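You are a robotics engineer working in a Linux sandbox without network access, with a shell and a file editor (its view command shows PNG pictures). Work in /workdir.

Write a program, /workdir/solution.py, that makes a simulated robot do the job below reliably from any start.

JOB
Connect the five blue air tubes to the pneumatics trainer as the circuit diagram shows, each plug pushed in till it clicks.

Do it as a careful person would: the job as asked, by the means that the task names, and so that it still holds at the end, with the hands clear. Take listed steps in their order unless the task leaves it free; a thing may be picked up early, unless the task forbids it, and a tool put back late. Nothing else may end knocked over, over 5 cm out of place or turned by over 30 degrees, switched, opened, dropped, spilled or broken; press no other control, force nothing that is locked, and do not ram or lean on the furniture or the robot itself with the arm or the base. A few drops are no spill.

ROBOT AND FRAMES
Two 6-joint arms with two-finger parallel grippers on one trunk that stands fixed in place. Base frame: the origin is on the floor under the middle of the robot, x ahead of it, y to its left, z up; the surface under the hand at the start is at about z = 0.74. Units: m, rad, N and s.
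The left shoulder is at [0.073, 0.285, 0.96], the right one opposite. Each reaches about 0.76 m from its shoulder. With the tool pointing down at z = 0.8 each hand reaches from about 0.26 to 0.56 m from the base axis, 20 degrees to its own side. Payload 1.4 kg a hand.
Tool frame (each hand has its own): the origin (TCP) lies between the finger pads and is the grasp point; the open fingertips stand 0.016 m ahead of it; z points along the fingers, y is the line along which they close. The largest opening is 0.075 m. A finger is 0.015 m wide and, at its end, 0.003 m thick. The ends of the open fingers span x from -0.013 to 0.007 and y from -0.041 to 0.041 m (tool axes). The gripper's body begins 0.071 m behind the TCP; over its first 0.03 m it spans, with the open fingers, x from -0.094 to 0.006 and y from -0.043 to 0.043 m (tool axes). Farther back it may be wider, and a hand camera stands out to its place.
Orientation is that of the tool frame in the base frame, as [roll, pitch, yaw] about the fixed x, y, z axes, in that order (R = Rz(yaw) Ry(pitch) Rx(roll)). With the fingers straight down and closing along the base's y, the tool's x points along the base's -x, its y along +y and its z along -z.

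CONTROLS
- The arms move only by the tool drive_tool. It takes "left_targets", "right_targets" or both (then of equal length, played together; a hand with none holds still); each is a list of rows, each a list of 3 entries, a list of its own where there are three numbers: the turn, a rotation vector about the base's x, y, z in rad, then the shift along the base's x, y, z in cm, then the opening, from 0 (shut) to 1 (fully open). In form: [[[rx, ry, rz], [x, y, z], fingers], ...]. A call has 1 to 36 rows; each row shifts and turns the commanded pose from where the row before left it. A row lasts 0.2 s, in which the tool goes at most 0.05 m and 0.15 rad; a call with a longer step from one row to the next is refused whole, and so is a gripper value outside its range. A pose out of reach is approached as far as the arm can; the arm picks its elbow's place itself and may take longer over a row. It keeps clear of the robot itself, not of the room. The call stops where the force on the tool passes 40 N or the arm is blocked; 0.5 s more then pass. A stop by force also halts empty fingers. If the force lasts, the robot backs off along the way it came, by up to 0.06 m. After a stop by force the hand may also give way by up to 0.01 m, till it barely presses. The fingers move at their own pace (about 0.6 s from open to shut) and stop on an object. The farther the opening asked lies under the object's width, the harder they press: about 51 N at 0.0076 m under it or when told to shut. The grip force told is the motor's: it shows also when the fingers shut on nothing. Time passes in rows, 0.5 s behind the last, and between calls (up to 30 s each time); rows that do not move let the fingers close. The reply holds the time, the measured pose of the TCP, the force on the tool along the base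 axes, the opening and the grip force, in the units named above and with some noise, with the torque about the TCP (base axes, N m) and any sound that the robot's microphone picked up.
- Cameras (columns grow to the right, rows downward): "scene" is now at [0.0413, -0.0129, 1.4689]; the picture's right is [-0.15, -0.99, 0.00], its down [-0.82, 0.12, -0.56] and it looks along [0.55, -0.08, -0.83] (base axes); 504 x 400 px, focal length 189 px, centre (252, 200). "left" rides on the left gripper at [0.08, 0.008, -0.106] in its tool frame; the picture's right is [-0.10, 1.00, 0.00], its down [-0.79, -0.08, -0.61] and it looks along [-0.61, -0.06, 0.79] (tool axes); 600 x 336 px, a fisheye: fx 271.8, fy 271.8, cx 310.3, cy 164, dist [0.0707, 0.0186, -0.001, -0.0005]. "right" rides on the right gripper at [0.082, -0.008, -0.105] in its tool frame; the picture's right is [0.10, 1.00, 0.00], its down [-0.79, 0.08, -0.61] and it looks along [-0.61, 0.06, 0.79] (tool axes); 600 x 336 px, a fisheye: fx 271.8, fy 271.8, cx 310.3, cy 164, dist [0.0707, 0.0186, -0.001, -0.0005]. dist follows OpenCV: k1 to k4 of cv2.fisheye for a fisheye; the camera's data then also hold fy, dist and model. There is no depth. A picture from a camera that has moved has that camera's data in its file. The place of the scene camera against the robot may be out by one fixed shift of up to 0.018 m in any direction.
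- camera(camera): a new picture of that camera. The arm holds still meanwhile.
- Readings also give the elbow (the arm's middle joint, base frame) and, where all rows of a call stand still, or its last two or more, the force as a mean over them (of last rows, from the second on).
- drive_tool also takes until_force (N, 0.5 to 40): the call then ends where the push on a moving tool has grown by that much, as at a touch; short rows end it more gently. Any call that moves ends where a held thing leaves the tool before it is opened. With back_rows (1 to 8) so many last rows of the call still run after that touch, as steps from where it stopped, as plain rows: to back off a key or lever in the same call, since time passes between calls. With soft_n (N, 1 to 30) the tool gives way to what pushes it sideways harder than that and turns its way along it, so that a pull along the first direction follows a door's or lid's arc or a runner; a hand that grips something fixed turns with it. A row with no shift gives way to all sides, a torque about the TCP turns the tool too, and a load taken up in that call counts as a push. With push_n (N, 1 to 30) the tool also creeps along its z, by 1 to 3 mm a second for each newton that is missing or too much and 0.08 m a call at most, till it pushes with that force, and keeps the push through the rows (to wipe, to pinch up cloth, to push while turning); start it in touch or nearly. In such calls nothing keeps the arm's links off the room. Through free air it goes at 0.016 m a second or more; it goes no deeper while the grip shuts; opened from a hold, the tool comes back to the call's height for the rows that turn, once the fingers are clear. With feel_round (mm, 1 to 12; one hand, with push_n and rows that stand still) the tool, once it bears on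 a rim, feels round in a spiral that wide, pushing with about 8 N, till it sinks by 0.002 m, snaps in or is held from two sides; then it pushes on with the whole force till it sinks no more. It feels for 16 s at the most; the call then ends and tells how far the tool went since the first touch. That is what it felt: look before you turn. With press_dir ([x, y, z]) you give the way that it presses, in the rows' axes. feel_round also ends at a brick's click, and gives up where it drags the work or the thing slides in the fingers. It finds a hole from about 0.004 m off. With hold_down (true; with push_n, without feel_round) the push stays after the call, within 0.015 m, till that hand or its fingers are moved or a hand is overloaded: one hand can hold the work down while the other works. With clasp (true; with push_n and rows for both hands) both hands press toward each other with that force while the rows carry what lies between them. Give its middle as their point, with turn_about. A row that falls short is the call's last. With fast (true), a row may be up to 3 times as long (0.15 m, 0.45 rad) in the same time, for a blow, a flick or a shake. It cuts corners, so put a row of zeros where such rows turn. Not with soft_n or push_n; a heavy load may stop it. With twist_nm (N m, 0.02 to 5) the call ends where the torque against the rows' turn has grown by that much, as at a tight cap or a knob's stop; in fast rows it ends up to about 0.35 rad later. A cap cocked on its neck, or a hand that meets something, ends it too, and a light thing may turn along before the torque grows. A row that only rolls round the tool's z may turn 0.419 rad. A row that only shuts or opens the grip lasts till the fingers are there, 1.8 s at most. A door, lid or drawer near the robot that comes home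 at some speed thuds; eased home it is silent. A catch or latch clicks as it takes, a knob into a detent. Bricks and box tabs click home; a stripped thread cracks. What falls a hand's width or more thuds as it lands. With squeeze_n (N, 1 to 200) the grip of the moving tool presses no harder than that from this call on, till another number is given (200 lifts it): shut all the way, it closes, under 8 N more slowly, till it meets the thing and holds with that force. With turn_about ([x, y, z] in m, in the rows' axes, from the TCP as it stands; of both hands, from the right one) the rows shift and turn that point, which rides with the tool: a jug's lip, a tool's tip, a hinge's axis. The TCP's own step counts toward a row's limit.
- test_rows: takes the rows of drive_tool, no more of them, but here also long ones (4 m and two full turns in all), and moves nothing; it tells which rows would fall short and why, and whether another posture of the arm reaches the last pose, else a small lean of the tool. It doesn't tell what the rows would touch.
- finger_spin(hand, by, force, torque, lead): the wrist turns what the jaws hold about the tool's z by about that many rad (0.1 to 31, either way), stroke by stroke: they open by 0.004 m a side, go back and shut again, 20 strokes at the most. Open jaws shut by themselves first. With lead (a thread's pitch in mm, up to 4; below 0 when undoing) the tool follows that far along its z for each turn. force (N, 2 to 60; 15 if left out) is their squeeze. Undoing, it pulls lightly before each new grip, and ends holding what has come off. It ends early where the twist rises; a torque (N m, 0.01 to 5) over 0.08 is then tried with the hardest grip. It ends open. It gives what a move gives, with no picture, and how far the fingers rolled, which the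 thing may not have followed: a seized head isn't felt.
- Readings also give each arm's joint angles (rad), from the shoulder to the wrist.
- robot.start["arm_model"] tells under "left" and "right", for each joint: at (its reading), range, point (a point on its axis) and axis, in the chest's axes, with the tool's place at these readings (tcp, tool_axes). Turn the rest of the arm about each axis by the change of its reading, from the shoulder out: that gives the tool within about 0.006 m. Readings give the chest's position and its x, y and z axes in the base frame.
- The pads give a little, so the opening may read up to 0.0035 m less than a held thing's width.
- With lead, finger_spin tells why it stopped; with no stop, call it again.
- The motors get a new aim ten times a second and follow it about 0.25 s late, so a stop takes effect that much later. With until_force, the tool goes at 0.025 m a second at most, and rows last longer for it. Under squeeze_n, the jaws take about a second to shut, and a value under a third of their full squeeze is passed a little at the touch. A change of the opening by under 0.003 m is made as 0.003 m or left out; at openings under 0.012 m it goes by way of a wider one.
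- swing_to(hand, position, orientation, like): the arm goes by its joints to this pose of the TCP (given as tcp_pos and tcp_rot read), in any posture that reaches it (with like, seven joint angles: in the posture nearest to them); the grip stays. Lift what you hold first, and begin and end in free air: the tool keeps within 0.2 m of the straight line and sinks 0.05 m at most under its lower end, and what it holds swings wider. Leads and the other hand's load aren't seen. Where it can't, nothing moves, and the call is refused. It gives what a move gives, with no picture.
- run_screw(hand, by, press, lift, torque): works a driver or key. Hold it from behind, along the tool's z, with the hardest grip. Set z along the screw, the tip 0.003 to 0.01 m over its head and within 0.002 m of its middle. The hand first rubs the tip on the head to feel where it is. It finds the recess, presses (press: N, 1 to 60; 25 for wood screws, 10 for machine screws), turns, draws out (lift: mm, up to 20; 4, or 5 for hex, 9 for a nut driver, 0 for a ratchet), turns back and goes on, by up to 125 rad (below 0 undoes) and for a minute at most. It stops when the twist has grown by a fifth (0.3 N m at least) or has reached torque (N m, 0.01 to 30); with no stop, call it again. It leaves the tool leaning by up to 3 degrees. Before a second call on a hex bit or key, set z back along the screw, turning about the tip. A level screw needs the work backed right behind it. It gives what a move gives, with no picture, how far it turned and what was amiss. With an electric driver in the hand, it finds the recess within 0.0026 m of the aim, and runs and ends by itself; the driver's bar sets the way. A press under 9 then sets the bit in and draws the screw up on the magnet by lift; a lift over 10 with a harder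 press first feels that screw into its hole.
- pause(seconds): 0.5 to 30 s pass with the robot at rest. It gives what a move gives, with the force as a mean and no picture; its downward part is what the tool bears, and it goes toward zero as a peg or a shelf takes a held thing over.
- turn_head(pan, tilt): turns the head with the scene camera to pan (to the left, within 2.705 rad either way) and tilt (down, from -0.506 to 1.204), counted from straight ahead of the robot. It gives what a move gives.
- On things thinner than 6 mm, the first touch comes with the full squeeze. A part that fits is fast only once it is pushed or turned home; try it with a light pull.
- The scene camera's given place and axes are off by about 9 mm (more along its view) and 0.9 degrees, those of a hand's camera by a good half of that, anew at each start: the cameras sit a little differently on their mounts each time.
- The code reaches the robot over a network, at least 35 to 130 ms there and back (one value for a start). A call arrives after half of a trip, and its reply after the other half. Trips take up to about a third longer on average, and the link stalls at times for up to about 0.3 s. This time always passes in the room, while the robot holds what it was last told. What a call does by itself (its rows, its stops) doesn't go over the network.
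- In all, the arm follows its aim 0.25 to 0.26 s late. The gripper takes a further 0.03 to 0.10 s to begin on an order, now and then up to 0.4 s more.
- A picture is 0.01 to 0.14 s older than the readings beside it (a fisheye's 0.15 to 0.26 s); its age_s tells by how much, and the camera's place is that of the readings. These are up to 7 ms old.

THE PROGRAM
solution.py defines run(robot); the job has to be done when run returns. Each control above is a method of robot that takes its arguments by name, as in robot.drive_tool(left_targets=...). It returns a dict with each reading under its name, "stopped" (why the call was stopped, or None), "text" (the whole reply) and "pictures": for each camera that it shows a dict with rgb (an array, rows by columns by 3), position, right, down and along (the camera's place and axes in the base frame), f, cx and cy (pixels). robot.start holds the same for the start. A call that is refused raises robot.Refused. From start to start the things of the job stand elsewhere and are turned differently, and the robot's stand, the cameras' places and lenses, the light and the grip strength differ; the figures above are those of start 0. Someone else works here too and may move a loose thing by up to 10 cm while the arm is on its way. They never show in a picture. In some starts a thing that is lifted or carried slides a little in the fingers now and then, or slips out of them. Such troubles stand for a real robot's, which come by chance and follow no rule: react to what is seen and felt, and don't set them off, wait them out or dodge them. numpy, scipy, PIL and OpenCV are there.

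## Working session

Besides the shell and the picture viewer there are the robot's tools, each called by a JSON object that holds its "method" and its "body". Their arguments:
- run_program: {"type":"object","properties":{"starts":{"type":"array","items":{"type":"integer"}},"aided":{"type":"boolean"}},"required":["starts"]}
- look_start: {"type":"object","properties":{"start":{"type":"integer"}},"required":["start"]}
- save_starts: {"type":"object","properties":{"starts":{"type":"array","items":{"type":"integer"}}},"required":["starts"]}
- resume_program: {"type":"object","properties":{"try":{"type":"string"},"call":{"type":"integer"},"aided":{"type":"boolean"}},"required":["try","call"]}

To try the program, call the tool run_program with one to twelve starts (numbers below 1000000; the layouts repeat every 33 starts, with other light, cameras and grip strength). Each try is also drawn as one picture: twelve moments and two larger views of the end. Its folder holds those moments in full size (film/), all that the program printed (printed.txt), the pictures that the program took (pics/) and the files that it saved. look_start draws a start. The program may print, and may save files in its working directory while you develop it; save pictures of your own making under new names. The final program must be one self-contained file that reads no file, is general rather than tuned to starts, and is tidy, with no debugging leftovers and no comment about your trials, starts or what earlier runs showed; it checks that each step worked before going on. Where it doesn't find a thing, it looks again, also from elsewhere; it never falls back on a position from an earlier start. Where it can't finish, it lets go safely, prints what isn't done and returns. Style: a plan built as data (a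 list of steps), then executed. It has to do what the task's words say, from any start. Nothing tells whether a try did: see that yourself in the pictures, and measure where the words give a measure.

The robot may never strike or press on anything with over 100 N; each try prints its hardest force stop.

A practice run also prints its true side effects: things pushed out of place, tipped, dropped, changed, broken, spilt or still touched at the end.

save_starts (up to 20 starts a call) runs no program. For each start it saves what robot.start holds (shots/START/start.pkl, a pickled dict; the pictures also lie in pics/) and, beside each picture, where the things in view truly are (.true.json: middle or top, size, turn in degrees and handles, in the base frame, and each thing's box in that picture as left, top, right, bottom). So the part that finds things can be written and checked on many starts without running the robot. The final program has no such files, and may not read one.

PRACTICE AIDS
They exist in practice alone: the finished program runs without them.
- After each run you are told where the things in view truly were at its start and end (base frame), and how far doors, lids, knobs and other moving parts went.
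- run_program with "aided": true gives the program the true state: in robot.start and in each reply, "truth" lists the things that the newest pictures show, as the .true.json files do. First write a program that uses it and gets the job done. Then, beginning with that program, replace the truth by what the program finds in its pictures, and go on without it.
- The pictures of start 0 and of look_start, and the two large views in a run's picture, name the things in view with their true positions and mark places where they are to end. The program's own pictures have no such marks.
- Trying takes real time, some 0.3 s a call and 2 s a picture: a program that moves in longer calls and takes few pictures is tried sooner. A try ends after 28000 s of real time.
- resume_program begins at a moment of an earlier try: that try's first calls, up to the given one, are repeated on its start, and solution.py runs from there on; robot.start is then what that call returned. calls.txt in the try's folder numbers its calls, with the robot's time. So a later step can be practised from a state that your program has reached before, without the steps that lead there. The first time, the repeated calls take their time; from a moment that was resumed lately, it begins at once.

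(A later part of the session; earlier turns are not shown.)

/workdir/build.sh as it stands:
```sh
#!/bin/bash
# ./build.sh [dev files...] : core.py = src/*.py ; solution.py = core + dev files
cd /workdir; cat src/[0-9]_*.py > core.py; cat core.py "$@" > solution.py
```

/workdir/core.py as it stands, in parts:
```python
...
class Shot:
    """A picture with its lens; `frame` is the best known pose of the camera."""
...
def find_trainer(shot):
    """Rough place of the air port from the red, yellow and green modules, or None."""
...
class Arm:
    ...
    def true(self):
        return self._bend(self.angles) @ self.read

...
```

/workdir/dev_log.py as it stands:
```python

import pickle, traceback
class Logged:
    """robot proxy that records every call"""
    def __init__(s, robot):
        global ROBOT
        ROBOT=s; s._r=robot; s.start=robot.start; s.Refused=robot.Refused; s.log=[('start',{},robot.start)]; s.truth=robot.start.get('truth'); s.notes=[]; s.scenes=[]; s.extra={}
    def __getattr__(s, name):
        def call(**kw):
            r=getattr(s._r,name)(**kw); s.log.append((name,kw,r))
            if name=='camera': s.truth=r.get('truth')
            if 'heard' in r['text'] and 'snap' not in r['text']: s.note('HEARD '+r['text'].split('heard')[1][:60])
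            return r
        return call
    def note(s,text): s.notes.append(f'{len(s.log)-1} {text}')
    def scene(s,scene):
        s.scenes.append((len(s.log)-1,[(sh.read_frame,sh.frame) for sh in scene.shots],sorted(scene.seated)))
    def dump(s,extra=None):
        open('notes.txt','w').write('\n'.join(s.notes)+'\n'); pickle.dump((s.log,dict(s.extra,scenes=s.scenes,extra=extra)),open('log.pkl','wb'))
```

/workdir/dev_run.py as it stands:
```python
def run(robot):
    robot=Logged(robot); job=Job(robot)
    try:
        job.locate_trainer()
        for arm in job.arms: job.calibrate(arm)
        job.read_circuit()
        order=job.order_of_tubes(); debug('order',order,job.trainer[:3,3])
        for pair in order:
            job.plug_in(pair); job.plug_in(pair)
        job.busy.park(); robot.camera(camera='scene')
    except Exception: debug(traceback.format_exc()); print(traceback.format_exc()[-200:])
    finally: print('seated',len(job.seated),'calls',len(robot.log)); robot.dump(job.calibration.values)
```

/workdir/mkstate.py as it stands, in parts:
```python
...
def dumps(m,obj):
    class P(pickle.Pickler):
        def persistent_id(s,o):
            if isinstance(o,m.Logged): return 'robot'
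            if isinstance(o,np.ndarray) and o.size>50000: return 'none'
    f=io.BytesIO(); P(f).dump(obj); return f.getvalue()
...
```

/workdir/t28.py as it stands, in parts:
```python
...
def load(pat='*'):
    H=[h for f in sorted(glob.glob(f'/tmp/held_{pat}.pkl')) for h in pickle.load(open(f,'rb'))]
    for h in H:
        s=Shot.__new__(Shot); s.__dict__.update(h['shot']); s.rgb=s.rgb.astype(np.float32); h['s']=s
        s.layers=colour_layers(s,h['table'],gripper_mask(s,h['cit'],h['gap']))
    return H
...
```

View /workdir/v/b.png

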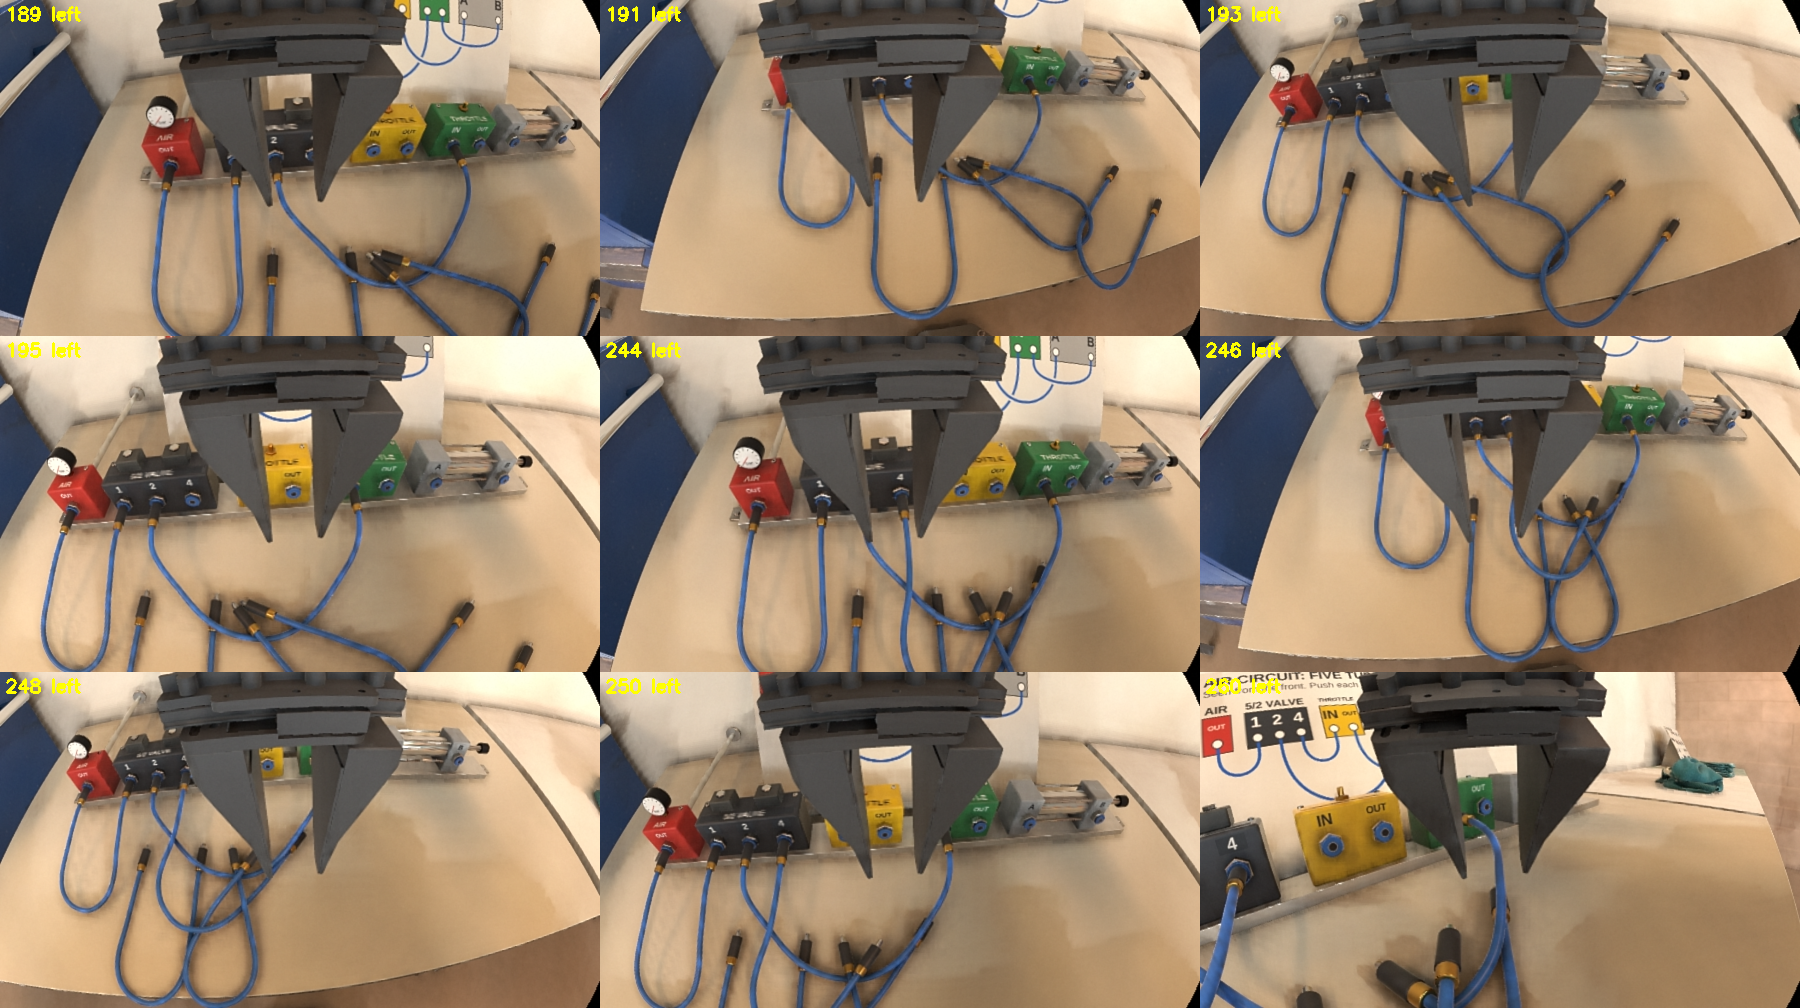

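View /workdir/v/a.png

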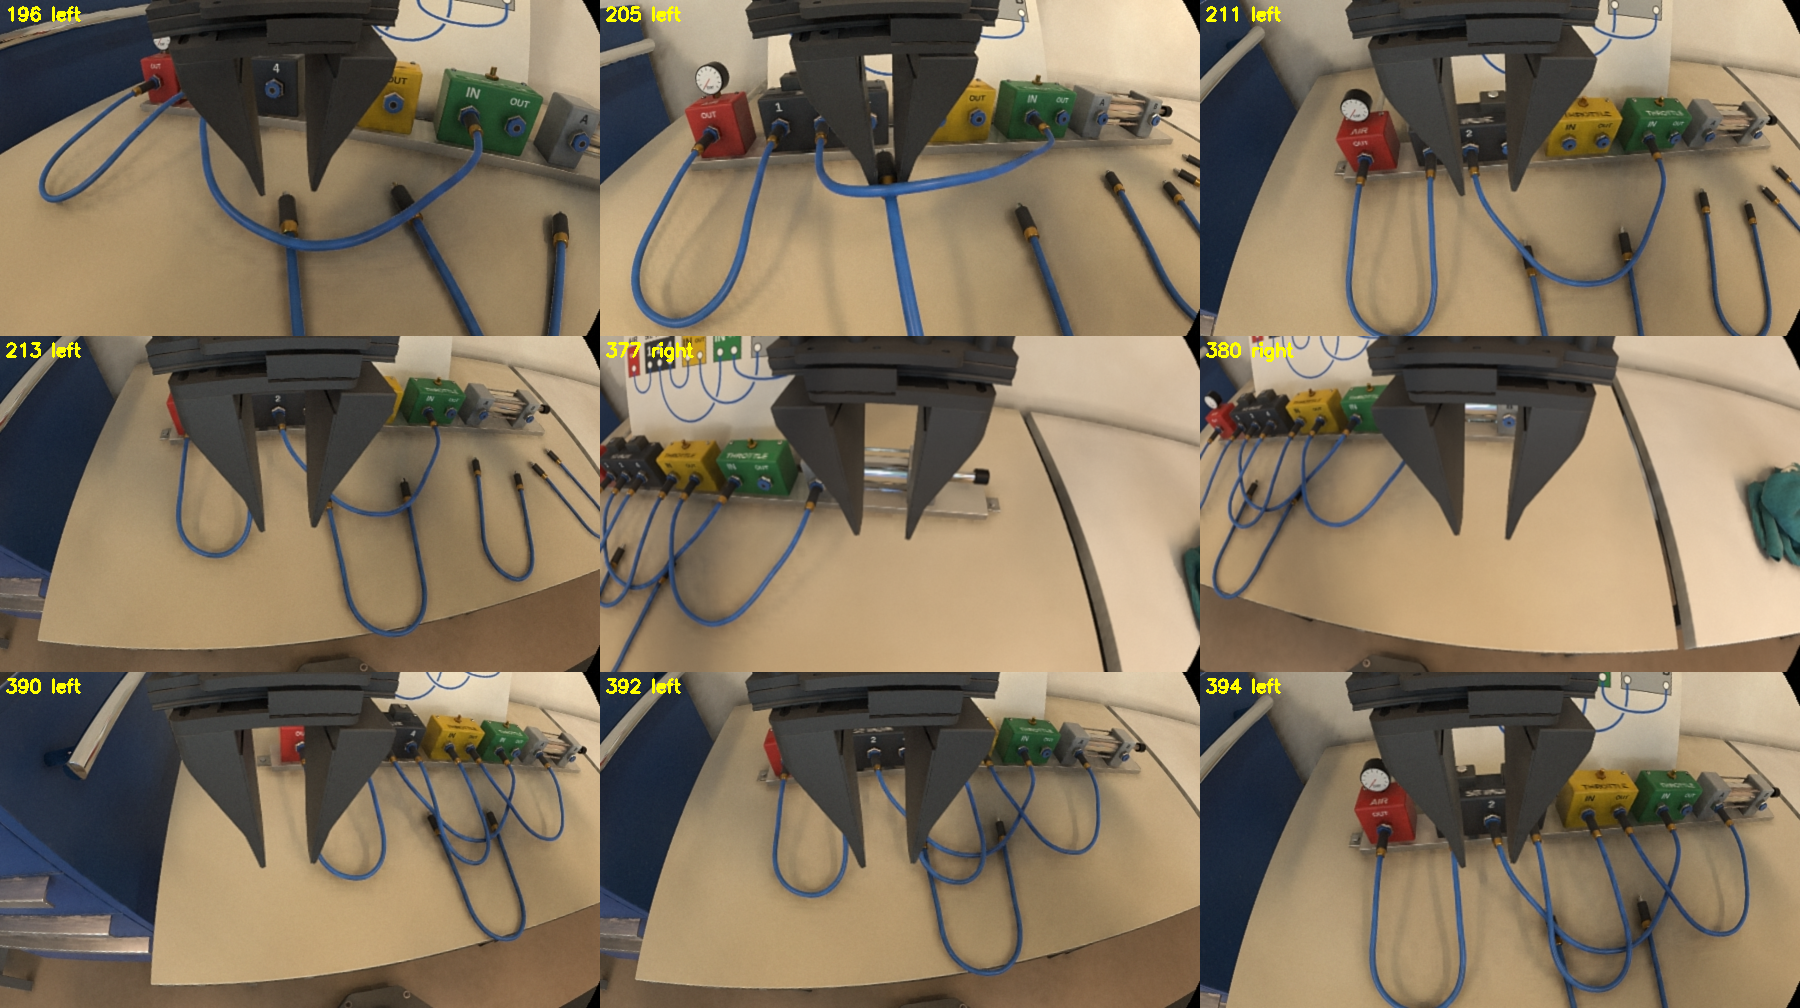

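```bash
cd /workdir; cat > t30.py <<'E'
import pickle,sys,numpy as np
log,ex=pickle.load(open(f'runs/{sys.argv[1]}/log.pkl','rb'))
for i,(n,kw,r) in enumerate(log):
    if i>=int(sys.argv[2]) and i<=int(sys.argv[3]) and r.get('truth'):
        T=[t for t in r['truth'] if t['name']=='tube plug']
        print(i,n,' | '.join('%.3f %.3f %.3f %d %d'%(*t['centre'],t['yaw'],t['tilt']) for t in T), r.get('left_ft_force'))
E
python3 t30.py 022_start5 286 310 | cut -c1-330; python3 t30.py 022_start5 139 146 | cut -c1-330; ls runs/022_start5/film runs/022_start5/pics | tail -5
```

```text
286 camera 0.529 0.305 0.785 -90 91 | 0.529 0.225 0.784 -89 92 | 0.429 0.192 0.746 -96 90 | 0.423 0.110 0.746 -95 90 | 0.529 0.179 0.785 -88 91 | 0.528 -0.052 0.785 -93 92 | 0.418 0.068 0.747 101 86 | 0.411 0.043 0.755 53 90 | 0.529 0.135 0.785 -90 91 | 0.438 -0.015 0.746 -129 90 None
287 drive_tool 0.529 0.305 0.785 -90 91 | 0.529 0.225 0.784 -89 92 | 0.429 0.192 0.746 -96 90 | 0.423 0.110 0.746 -95 90 | 0.529 0.179 0.785 -88 91 | 0.528 -0.052 0.785 -93 92 | 0.418 0.068 0.747 101 86 | 0.411 0.043 0.755 53 90 | 0.529 0.135 0.785 -90 91 | 0.438 -0.015 0.746 -129 90 [2.2, -0.7, 0.2]
288 drive_tool 0.529 0.305 0.785 -90 91 | 0.529 0.225 0.784 -89 92 | 0.429 0.192 0.746 -96 90 | 0.423 0.110 0.746 -95 90 | 0.529 0.179 0.785 -88 91 | 0.528 -0.052 0.785 -93 92 | 0.418 0.068 0.747 101 86 | 0.411 0.043 0.755 53 90 | 0.529 0.135 0.785 -90 91 | 0.438 -0.015 0.746 -129 90 [0.8, -0.9, 0.2]
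289 camera 0.529 0.305 0.785 -90 91 | 0.529 0.225 0.784 -89 92 | 0.429 0.192 0.746 -96 90 | 0.423 0.110 0.746 -95 90 | 0.529 0.179 0.785 -88 91 | 0.528 -0.052 0.785 -93 92 | 0.418 0.068 0.747 101 86 | 0.411 0.043 0.755 53 90 | 0.529 0.135 0.785 -90 91 | 0.438 -0.015 0.746 -129 90 None
290 drive_tool 0.529 0.305 0.785 -90 91 | 0.529 0.225 0.784 -89 92 | 0.429 0.192 0.746 -96 90 | 0.423 0.110 0.746 -95 90 | 0.529 0.179 0.785 -88 91 | 0.528 -0.052 0.785 -93 92 | 0.418 0.068 0.747 101 86 | 0.411 0.043 0.755 53 90 | 0.529 0.135 0.785 -90 91 | 0.438 -0.015 0.746 -129 90 [-0.9, -0.1, -0.1]
291 drive_tool 0.529 0.305 0.785 -90 91 | 0.529 0.225 0.784 -89 92 | 0.429 0.192 0.746 -96 90 | 0.423 0.110 0.746 -95 90 | 0.529 0.179 0.785 -88 91 | 0.528 -0.052 0.785 -93 92 | 0.418 0.068 0.747 101 86 | 0.411 0.043 0.755 53 90 | 0.529 0.135 0.785 -90 91 | 0.438 -0.015 0.746 -129 90 [-1.1, 1.1, 0.6]
292 drive_tool 0.529 0.305 0.785 -90 91 | 0.529 0.225 0.784 -89 92 | 0.429 0.192 0.746 -96 90 | 0.423 0.110 0.746 -95 90 | 0.529 0.179 0.785 -88 91 | 0.528 -0.052 0.785 -93 92 | 0.418 0.068 0.747 101 86 | 0.411 0.043 0.755 53 90 | 0.529 0.135 0.785 -90 91 | 0.438 -0.015 0.746 -129 90 [0.9, -0.4, -1.5]
293 drive_tool 0.529 0.305 0.785 -90 91 | 0.529 0.225 0.784 -89 92 | 0.429 0.192 0.746 -96 90 | 0.423 0.110 0.746 -95 90 | 0.529 0.179 0.785 -88 91 | 0.528 -0.052 0.785 -93 92 | 0.418 0.068 0.747 101 86 | 0.411 0.043 0.755 53 90 | 0.529 0.135 0.785 -90 91 | 0.438 -0.015 0.746 -129 90 [-0.7, 1.7, 0.1]
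294 drive_tool 0.529 0.305 0.785 -90 91 | 0.529 0.225 0.784 -89 92 | 0.429 0.192 0.746 -96 90 | 0.423 0.110 0.746 -95 90 | 0.529 0.179 0.785 -88 91 | 0.528 -0.052 0.785 -93 92 | 0.418 0.068 0.747 101 86 | 0.411 0.043 0.755 53 90 | 0.529 0.135 0.785 -90 91 | 0.438 -0.015 0.746 -129 90 [1.8, -0.7, -1.3]
295 drive_tool 0.529 0.305 0.785 -90 91 | 0.529 0.225 0.784 -89 92 | 0.429 0.192 0.746 -96 90 | 0.423 0.110 0.746 -95 90 | 0.529 0.179 0.785 -88 91 | 0.528 -0.052 0.785 -93 92 | 0.418 0.068 0.747 101 86 | 0.411 0.043 0.755 53 90 | 0.529 0.135 0.785 -90 91 | 0.438 -0.015 0.746 -129 90 [-1.5, 1.4, 0.2]
296 drive_tool 0.529 0.305 0.785 -90 91 | 0.529 0.225 0.784 -89 92 | 0.429 0.192 0.746 -96 90 | 0.423 0.110 0.746 -95 90 | 0.529 0.179 0.785 -88 91 | 0.528 -0.052 0.785 -93 92 | 0.418 0.068 0.747 101 86 | 0.411 0.043 0.755 53 90 | 0.529 0.135 0.785 -90 91 | 0.438 -0.015 0.746 -129 90 [2.4, -1.7, -0.9]
297 drive_tool 0.529 0.305 0.785 -90 91 | 0.529 0.225 0.784 -89 92 | 0.429 0.192 0.746 -96 90 | 0.423 0.110 0.746 -95 90 | 0.529 0.179 0.785 -88 91 | 0.528 -0.052 0.785 -93 92 | 0.418 0.068 0.747 101 86 | 0.411 0.043 0.755 53 90 | 0.529 0.135 0.785 -90 91 | 0.438 -0.015 0.746 -129 90 [-0.9, 0.6, 0.5]
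298 drive_tool 0.529 0.305 0.785 -90 91 | 0.529 0.225 0.784 -89 92 | 0.429 0.192 0.746 -96 90 | 0.423 0.110 0.746 -95 90 | 0.529 0.179 0.785 -88 91 | 0.528 -0.052 0.785 -93 92 | 0.418 0.068 0.747 101 86 | 0.411 0.043 0.755 53 90 | 0.529 0.135 0.785 -90 91 | 0.438 -0.015 0.746 -129 90 [-1.0, 0.7, 0.8]
299 drive_tool 0.529 0.305 0.785 -90 91 | 0.529 0.225 0.784 -89 92 | 0.429 0.192 0.746 -96 90 | 0.423 0.110 0.746 -95 90 | 0.529 0.179 0.785 -88 91 | 0.528 -0.052 0.785 -93 92 | 0.418 0.068 0.747 102 85 | 0.412 0.043 0.755 53 90 | 0.529 0.135 0.785 -90 91 | 0.438 -0.016 0.746 -128 90 [-0.2, 0.1, 0.7]
300 drive_tool 0.529 0.305 0.785 -90 91 | 0.529 0.225 0.784 -89 92 | 0.429 0.192 0.746 -96 90 | 0.422 0.111 0.746 -96 90 | 0.529 0.179 0.785 -88 91 | 0.528 -0.051 0.785 -95 89 | 0.416 0.064 0.770 103 79 | 0.411 0.049 0.788 50 107 | 0.529 0.135 0.785 -90 91 | 0.434 -0.012 0.791 -129 90 [0.6, -0.4, -1.5]
301 drive_tool 0.529 0.305 0.785 -90 91 | 0.529 0.225 0.784 -89 92 | 0.429 0.192 0.746 -96 90 | 0.422 0.111 0.746 -96 90 | 0.529 0.179 0.785 -88 91 | 0.528 -0.051 0.786 -94 86 | 0.418 0.061 0.782 100 83 | 0.410 0.049 0.800 47 112 | 0.529 0.135 0.785 -90 91 | 0.436 -0.014 0.802 -129 89 [0.1, -1.4, -2.0]
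302 drive_tool 0.529 0.305 0.785 -90 91 | 0.529 0.225 0.784 -89 92 | 0.429 0.192 0.746 -96 90 | 0.422 0.111 0.746 -96 90 | 0.529 0.179 0.785 -88 91 | 0.528 -0.048 0.788 -105 80 | 0.415 0.071 0.796 100 89 | 0.405 0.057 0.813 49 118 | 0.529 0.135 0.785 -90 91 | 0.439 0.019 0.818 -92 91 [6.6, -7.2, -5.1]
303 drive_tool 0.529 0.305 0.785 -90 91 | 0.529 0.225 0.784 -89 92 | 0.429 0.192 0.746 -96 90 | 0.422 0.111 0.746 -96 90 | 0.529 0.179 0.785 -88 91 | 0.527 -0.047 0.788 -109 78 | 0.413 0.075 0.792 102 87 | 0.404 0.062 0.810 50 117 | 0.529 0.135 0.785 -90 91 | 0.441 0.028 0.817 -90 91 [10.1, -13.4, -6.6]
304 drive_tool 0.529 0.305 0.785 -90 91 | 0.529 0.225 0.784 -89 92 | 0.429 0.192 0.746 -96 90 | 0.422 0.111 0.746 -96 90 | 0.529 0.179 0.785 -88 91 | 0.527 -0.046 0.789 -112 78 | 0.410 0.079 0.787 104 85 | 0.402 0.066 0.805 51 115 | 0.529 0.135 0.785 -90 91 | 0.439 0.031 0.811 -89 90 [9.5, -10.3, -5.2]
305 drive_tool 0.529 0.305 0.785 -90 91 | 0.529 0.225 0.784 -89 92 | 0.429 0.192 0.746 -96 90 | 0.422 0.111 0.746 -96 90 | 0.529 0.179 0.785 -88 91 | 0.527 -0.046 0.788 -112 78 | 0.410 0.079 0.787 104 85 | 0.402 0.066 0.804 52 114 | 0.529 0.135 0.785 -90 91 | 0.439 0.032 0.811 -89 90 [10.4, -12.7, -6.0]
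306 drive_tool 0.529 0.305 0.785 -90 91 | 0.529 0.225 0.784 -89 92 | 0.429 0.192 0.746 -96 90 | 0.423 0.113 0.746 -93 90 | 0.529 0.179 0.785 -88 91 | 0.524 -0.048 0.786 -104 87 | 0.413 0.098 0.752 116 87 | 0.418 0.077 0.763 70 98 | 0.529 0.135 0.785 -90 91 | 0.466 0.018 0.746 -118 90 [-0.4, -1.1, -0.8]
307 drive_tool 0.529 0.305 0.785 -90 91 | 0.529 0.225 0.784 -89 92 | 0.429 0.192 0.746 -96 90 | 0.423 0.113 0.746 -93 90 | 0.529 0.179 0.785 -88 91 | 0.524 -0.048 0.786 -104 87 | 0.413 0.098 0.752 116 87 | 0.418 0.077 0.763 70 98 | 0.529 0.135 0.785 -90 91 | 0.466 0.018 0.746 -118 90 [-2.4, 1.3, 1.2]
139 drive_tool 0.529 0.305 0.785 -90 91 | 0.529 0.225 0.784 -89 92 | 0.429 0.192 0.746 -96 90 | 0.421 0.109 0.746 -95 90 | 0.451 0.096 0.746 -51 90 | 0.521 -0.053 0.784 -90 92 | 0.383 -0.012 0.747 -70 85 | 0.401 -0.035 0.748 -49 82 | 0.370 -0.164 0.746 -123 90 | 0.331 -0.227 0.746 -117 90 [-0.4, -1.4, -0.1]
140 drive_tool 0.529 0.305 0.785 -90 91 | 0.529 0.225 0.784 -89 92 | 0.429 0.192 0.746 -96 90 | 0.421 0.109 0.746 -95 90 | 0.454 0.099 0.746 -50 90 | 0.529 -0.053 0.784 -91 92 | 0.389 -0.012 0.747 -71 85 | 0.408 -0.036 0.748 -50 82 | 0.371 -0.165 0.746 -124 90 | 0.331 -0.227 0.746 -117 90 [-0.4, -0.4, 0.1]
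141 drive_tool 0.529 0.305 0.785 -90 91 | 0.529 0.225 0.784 -89 92 | 0.429 0.192 0.746 -96 90 | 0.421 0.109 0.746 -95 90 | 0.454 0.099 0.746 -50 90 | 0.529 -0.053 0.784 -91 92 | 0.389 -0.012 0.747 -71 85 | 0.408 -0.036 0.748 -50 82 | 0.371 -0.165 0.746 -124 90 | 0.331 -0.227 0.746 -117 90 [0.6, -0.7, 0.2]
142 drive_tool 0.529 0.305 0.785 -90 91 | 0.529 0.225 0.784 -89 92 | 0.429 0.192 0.746 -96 90 | 0.421 0.109 0.746 -95 90 | 0.454 0.099 0.746 -50 90 | 0.529 -0.053 0.784 -91 92 | 0.389 -0.012 0.747 -71 85 | 0.408 -0.036 0.748 -50 82 | 0.371 -0.165 0.746 -124 90 | 0.331 -0.227 0.746 -117 90 [-1.0, -0.2, 0.2]
143 drive_tool 0.529 0.305 0.785 -90 91 | 0.529 0.225 0.784 -89 92 | 0.429 0.192 0.746 -96 90 | 0.421 0.109 0.746 -95 90 | 0.454 0.099 0.746 -50 90 | 0.529 -0.053 0.784 -91 92 | 0.389 -0.012 0.747 -71 85 | 0.408 -0.036 0.748 -50 82 | 0.371 -0.165 0.746 -124 90 | 0.331 -0.227 0.746 -117 90 [-0.7, -1.0, -1.3]
144 drive_tool 0.529 0.305 0.785 -90 91 | 0.529 0.225 0.784 -89 92 | 0.429 0.192 0.746 -96 90 | 0.421 0.109 0.746 -95 90 | 0.454 0.099 0.746 -50 90 | 0.529 -0.053 0.784 -91 92 | 0.389 -0.012 0.747 -71 85 | 0.408 -0.036 0.748 -50 82 | 0.371 -0.165 0.746 -124 90 | 0.331 -0.227 0.746 -117 90 [-0.9, -0.2, -0.7]
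145 drive_tool 0.529 0.305 0.785 -90 91 | 0.529 0.225 0.784 -89 92 | 0.429 0.192 0.746 -96 90 | 0.421 0.109 0.746 -95 90 | 0.454 0.099 0.746 -50 90 | 0.529 -0.053 0.784 -91 92 | 0.389 -0.012 0.747 -71 85 | 0.408 -0.036 0.748 -50 82 | 0.371 -0.165 0.746 -124 90 | 0.331 -0.227 0.746 -117 90 [-0.5, -0.1, -1.2]
146 camera 0.529 0.305 0.785 -90 91 | 0.529 0.225 0.784 -89 92 | 0.429 0.192 0.746 -96 90 | 0.421 0.109 0.746 -95 90 | 0.454 0.099 0.746 -50 90 | 0.529 -0.053 0.784 -91 92 | 0.389 -0.012 0.747 -71 85 | 0.408 -0.036 0.748 -50 82 | 0.371 -0.165 0.746 -124 90 | 0.331 -0.227 0.746 -117 90 None
322_left.png
324_left.json
324_left.png
328_left.json
328_left.png
```

View /workdir/runs/022_start5/film.png

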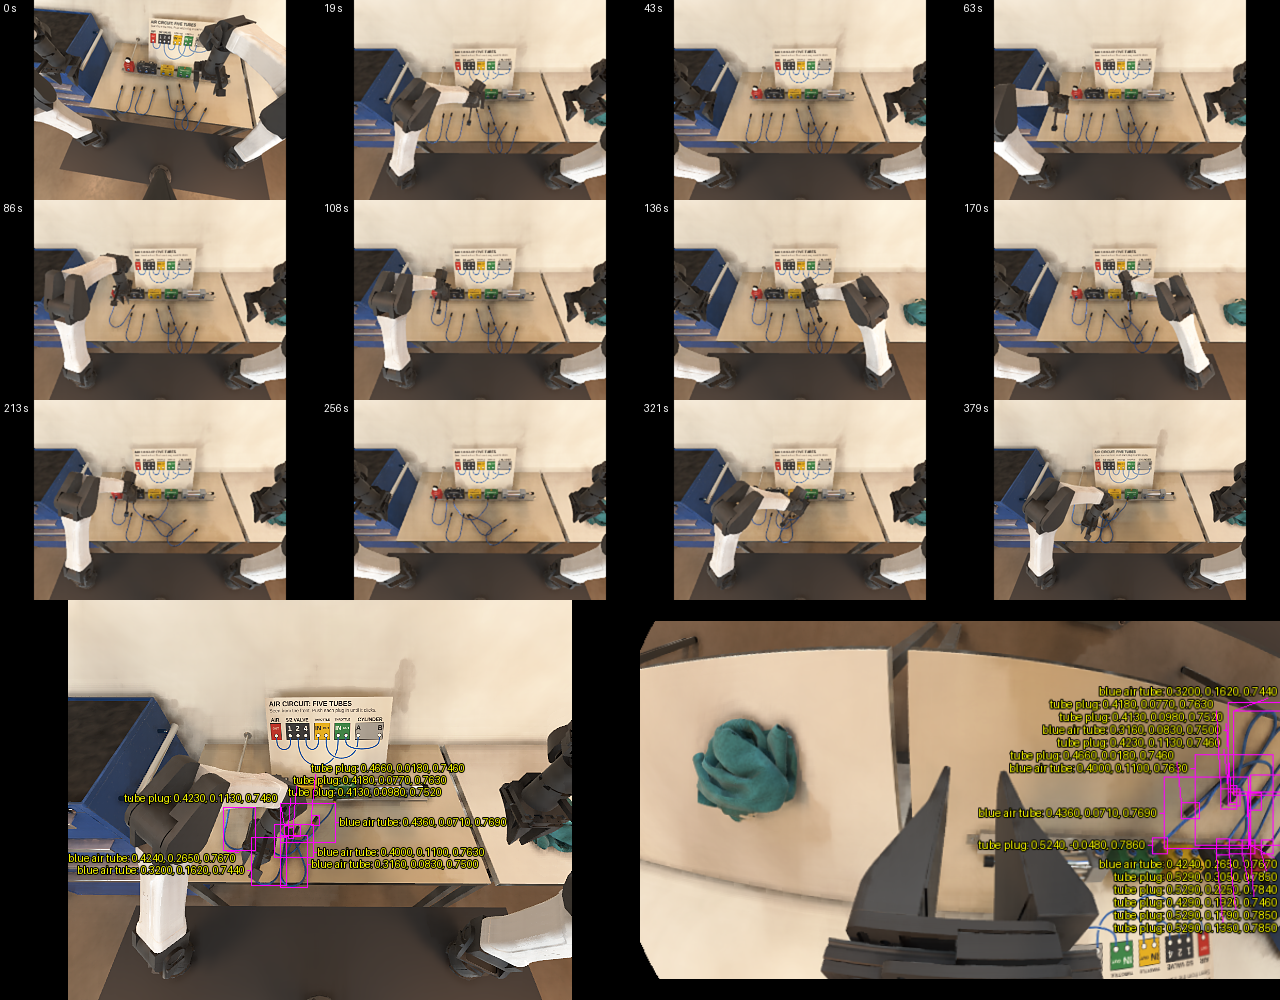

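```bash
cd /workdir; ls /tmp/*.pkl | head -40; cat viz.py; cat mkstate.py; cat dev_resume.py; ls shots | wc -l; ls shots/5 shots/5/pics; python3 -c "
import json;d=json.load(open('shots/5/pics/000_scene.true.json'));print(json.dumps(d)[:1500])"
```

```text
/tmp/C1.pkl
/tmp/C28.pkl
/tmp/Cs.pkl
/tmp/cal0.pkl
/tmp/cal11.pkl
/tmp/cal12.pkl
/tmp/cal15.pkl
/tmp/cal18.pkl
/tmp/cal24.pkl
/tmp/cal25.pkl
/tmp/cal30.pkl
/tmp/cal31.pkl
/tmp/cal5.pkl
/tmp/cal6.pkl
/tmp/cal9.pkl
/tmp/held_019_start0.pkl
/tmp/held_019_start9.pkl
from core import *
def topview(shots,table,P=(),paths=(),M=None,y0=0.1,y1=-0.75,step=0.001):
    pts=plane_grid(table@pose([0,0,0.003]),(-0.36,0.02),(y1,y0),step)
    if M is not None:
        im=np.max([M.measure(pts+[0,0,h]) for h in np.arange(0,0.05,0.004)],0); im=np.dstack([im*200]*3)
    else:
        w=[s.sample(s.layers[...,3].copy(),pts)/np.linalg.norm(pts-s.frame[:3,3],axis=-1)**6 for s in shots]; k=np.argmax(w,0)
        im=np.take_along_axis(np.array([s.sample(s.rgb,pts) for s in shots]),k[None,...,None],0)[0]
    im=np.ascontiguousarray(np.clip(im,0,255).astype(np.uint8)[::-1,::-1])
    def px(p):
        q=apply(inverse(table),p); return np.round(np.stack([(y0-q[...,1])/step-1,(0.02-q[...,0])/step-1],-1)).astype(np.int32)
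    cols=[(255,0,0),(0,255,0),(255,255,0),(255,0,255),(0,255,255),(255,128,0),(255,255,255)]
    for i,c in enumerate(paths): cv2.polylines(im,[px(c)],False,cols[i%7],1)
    for i,p in enumerate(P):
        a,b=px(p.at([-0.021,0.021])); cv2.line(im,a,b,(255,60,60),1); cv2.putText(im,f'{i}:{p.score*100:.0f}z{(p.centre[2]-table[2,3])*1e3:.0f}',b+[-20,-3-10*(i%2)],0,0.35,(255,255,255))
    return im
"""replay a logged run offline up to a call and pickle the Job:  mkstate.py RUN CALL"""
import sys,pickle,types,copyreg,io,os,numpy as np
class Stop(BaseException): pass
def replay(run,call=10**9,source=None,hook=None):
    log,ex=pickle.load(open(f'/workdir/runs/{run}/log.pkl','rb'))
    m=types.ModuleType('sol'); sys.modules['sol']=m
    exec(compile(open(source or f'/workdir/runs/{run}/solution.py').read(),'sol','exec'),m.__dict__)
    out={}
    class R:
        start=log[0][2]; Refused=RuntimeError; n=0
        def __getattr__(s,name):
            def f(**kw):
                if R.n>=min(call,len(log)-1):
                    if not out:
                        fr=sys._getframe(); loc={}
                        while fr: loc={**fr.f_locals,**loc} if fr.f_code.co_filename=='sol' else loc; fr=fr.f_back
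                        job=loc['job']
                        for a in job.arms:
                            c=m.Arm(R,a.side)
                            for n,k,r in log[1:R.n+1]:
                                if n=='camera': continue
                                c._note(r)
                                for w,p,o in k.get(a.side+'_targets',[]): c.command=m.advanced(c.command,np.r_[np.array(p)/100,w]); c.opening=o
                                if r['stopped'] and a.side+'_targets' in k: c.command=c.read
                            a.command,a.opening=c.command,c.opening
                        out.update(job=job,loc=loc,blob=dumps(m,(job,{k:loc[k] for k in('held','port','pair') if k in loc})))
                    raise Stop
                R.n+=1; assert log[R.n][0]==name,(R.n,name,log[R.n][0]); return log[R.n][2]
            return f
    m.Logged.dump=lambda s,*a:None
    if hook: hook(m)
    try: m.run(R())
    except Stop: pass
    return m,out
def dumps(m,obj):
    class P(pickle.Pickler):
        def persistent_id(s,o):
            if isinstance(o,m.Logged): return 'robot'
            if isinstance(o,np.ndarray) and o.size>50000: return 'none'
    f=io.BytesIO(); P(f).dump(obj); return f.getvalue()
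if __name__=='__main__':
    m,out=replay(sys.argv[1],int(sys.argv[2])); open('/workdir/state.pkl','wb').write(out['blob']); print(len(out['blob']),out['job'].seated)
def load_job(robot):
    class U(pickle.Unpickler):
        def persistent_load(s,k): return robot if k=='robot' else None
        def find_class(s,mod,name): return globals()[name] if mod=='sol' else super().find_class(mod,name)
    return U(open('/workdir/state.pkl','rb')).load()
35
shots/5:
pics
start.pkl

shots/5/pics:
000_left.json
000_left.png
000_left.true.json
000_right.json
000_right.png
000_right.true.json
000_scene.json
000_scene.png
000_scene.true.json
{"time_s": 0.0, "things": [{"name": "blue air tube", "centre": [0.315, 0.283, 0.744], "corners": [[0.256, 0.252, 0.743], [0.403, 0.243, 0.746], [0.401, 0.327, 0.746], [0.255, 0.31, 0.743]], "top_z": 0.746, "box": [164, 180, 200, 227]}, {"name": "tube plug", "centre": [0.42, 0.328, 0.746], "size": [0.012, 0.012, 0.042], "yaw": -88.0, "tilt": 90, "foot_top_z": [0.74, 0.752], "box": [173, 169, 178, 181]}, {"name": "tube plug", "centre": [0.422, 0.244, 0.746], "size": [0.012, 0.012, 0.042], "yaw": -88.0, "tilt": 90, "foot_top_z": [0.74, 0.752], "box": [198, 172, 203, 183]}, {"name": "blue air tube", "centre": [0.32, 0.161, 0.744], "corners": [[0.403, 0.11, 0.746], [0.411, 0.194, 0.746], [0.264, 0.195, 0.743], [0.257, 0.137, 0.743]], "top_z": 0.746, "box": [201, 182, 239, 231]}, {"name": "tube plug", "centre": [0.429, 0.192, 0.746], "size": [0.012, 0.012, 0.042], "yaw": -96.0, "tilt": 90, "foot_top_z": [0.74, 0.752], "box": [213, 172, 219, 183]}, {"name": "tube plug", "centre": [0.421, 0.108, 0.746], "size": [0.012, 0.012, 0.042], "yaw": -96.0, "tilt": 90, "foot_top_z": [0.74, 0.752], "box": [237, 177, 243, 188]}, {"name": "blue air tube", "centre": [0.369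, -0.045, 0.744], "corners": [[0.32, -0.09, 0.743], [0.465, -0.062, 0.746], [0.442, 0.019, 0.746], [0.305, -0.034, 0.743]], "top_z": 0.746, "box": [267, 177, 300, 224]}, {"name": "tube plug", "centre": [0.46, 0.024, 0.746], "size": [0.012, 0.012, 0.042], "yaw": -75.0, "tilt": 90, "foot_top_z": [0.74, 0.752], "box": [265, 170, 269
```

```bash
cd /workdir; cat > t31.py <<'E'
import json,numpy as np,cv2,lib,pickle
from core import *
ims=[]; L={}
for s in range(33):
    d=json.load(open(f'shots/{s}/pics/000_scene.true.json'))['things']
    if s==0: print({t['name'] for t in d})
    st=pickle.load(open(f'shots/{s}/start.pkl','rb'))
    P={}
    for cam in ('scene','left','right'):
        for t in json.load(open(f'shots/{s}/pics/000_{cam}.true.json'))['things']:
            if t['name']=='tube plug': P[tuple(t['centre'])]=t
    tr=find_trainer(Shot(st['pictures']['scene']))
    air=[t for t in d if 'trainer' in t['name']]
    L[s]=(list(P.values()),tr)
    print(s,None if tr is None else tr[:2,3].round(3),' '.join('%4d,%4d'%(1e3*(t['centre'][0]-(tr[0,3] if tr is not None else 0)),1e3*(t['centre'][1]-(tr[1,3] if tr is not None else 0))) for t in P.values()))
E
export OMP_NUM_THREADS=1; ./build.sh dev_log.py dev_run.py; python3 t31.py
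```

```text
{'blue air tube', 'circuit diagram', 'tube plug'}Traceback (most recent call last):
  File "/workdir/t31.py", line 15, in <module>
    print(s,None if tr is None else tr[:2,3].round(3),' '.join('%4d,%4d'%(1e3*(t['centre'][0]-(tr[0,3] if tr is not None else 0)),1e3*(t['centre'][1]-(tr[1,3] if tr is not None else 0))) for t in P.values()))
                                    ~~^^^^^^
IndexError: too many indices for array: array is 1-dimensional, but 2 were indexed
```

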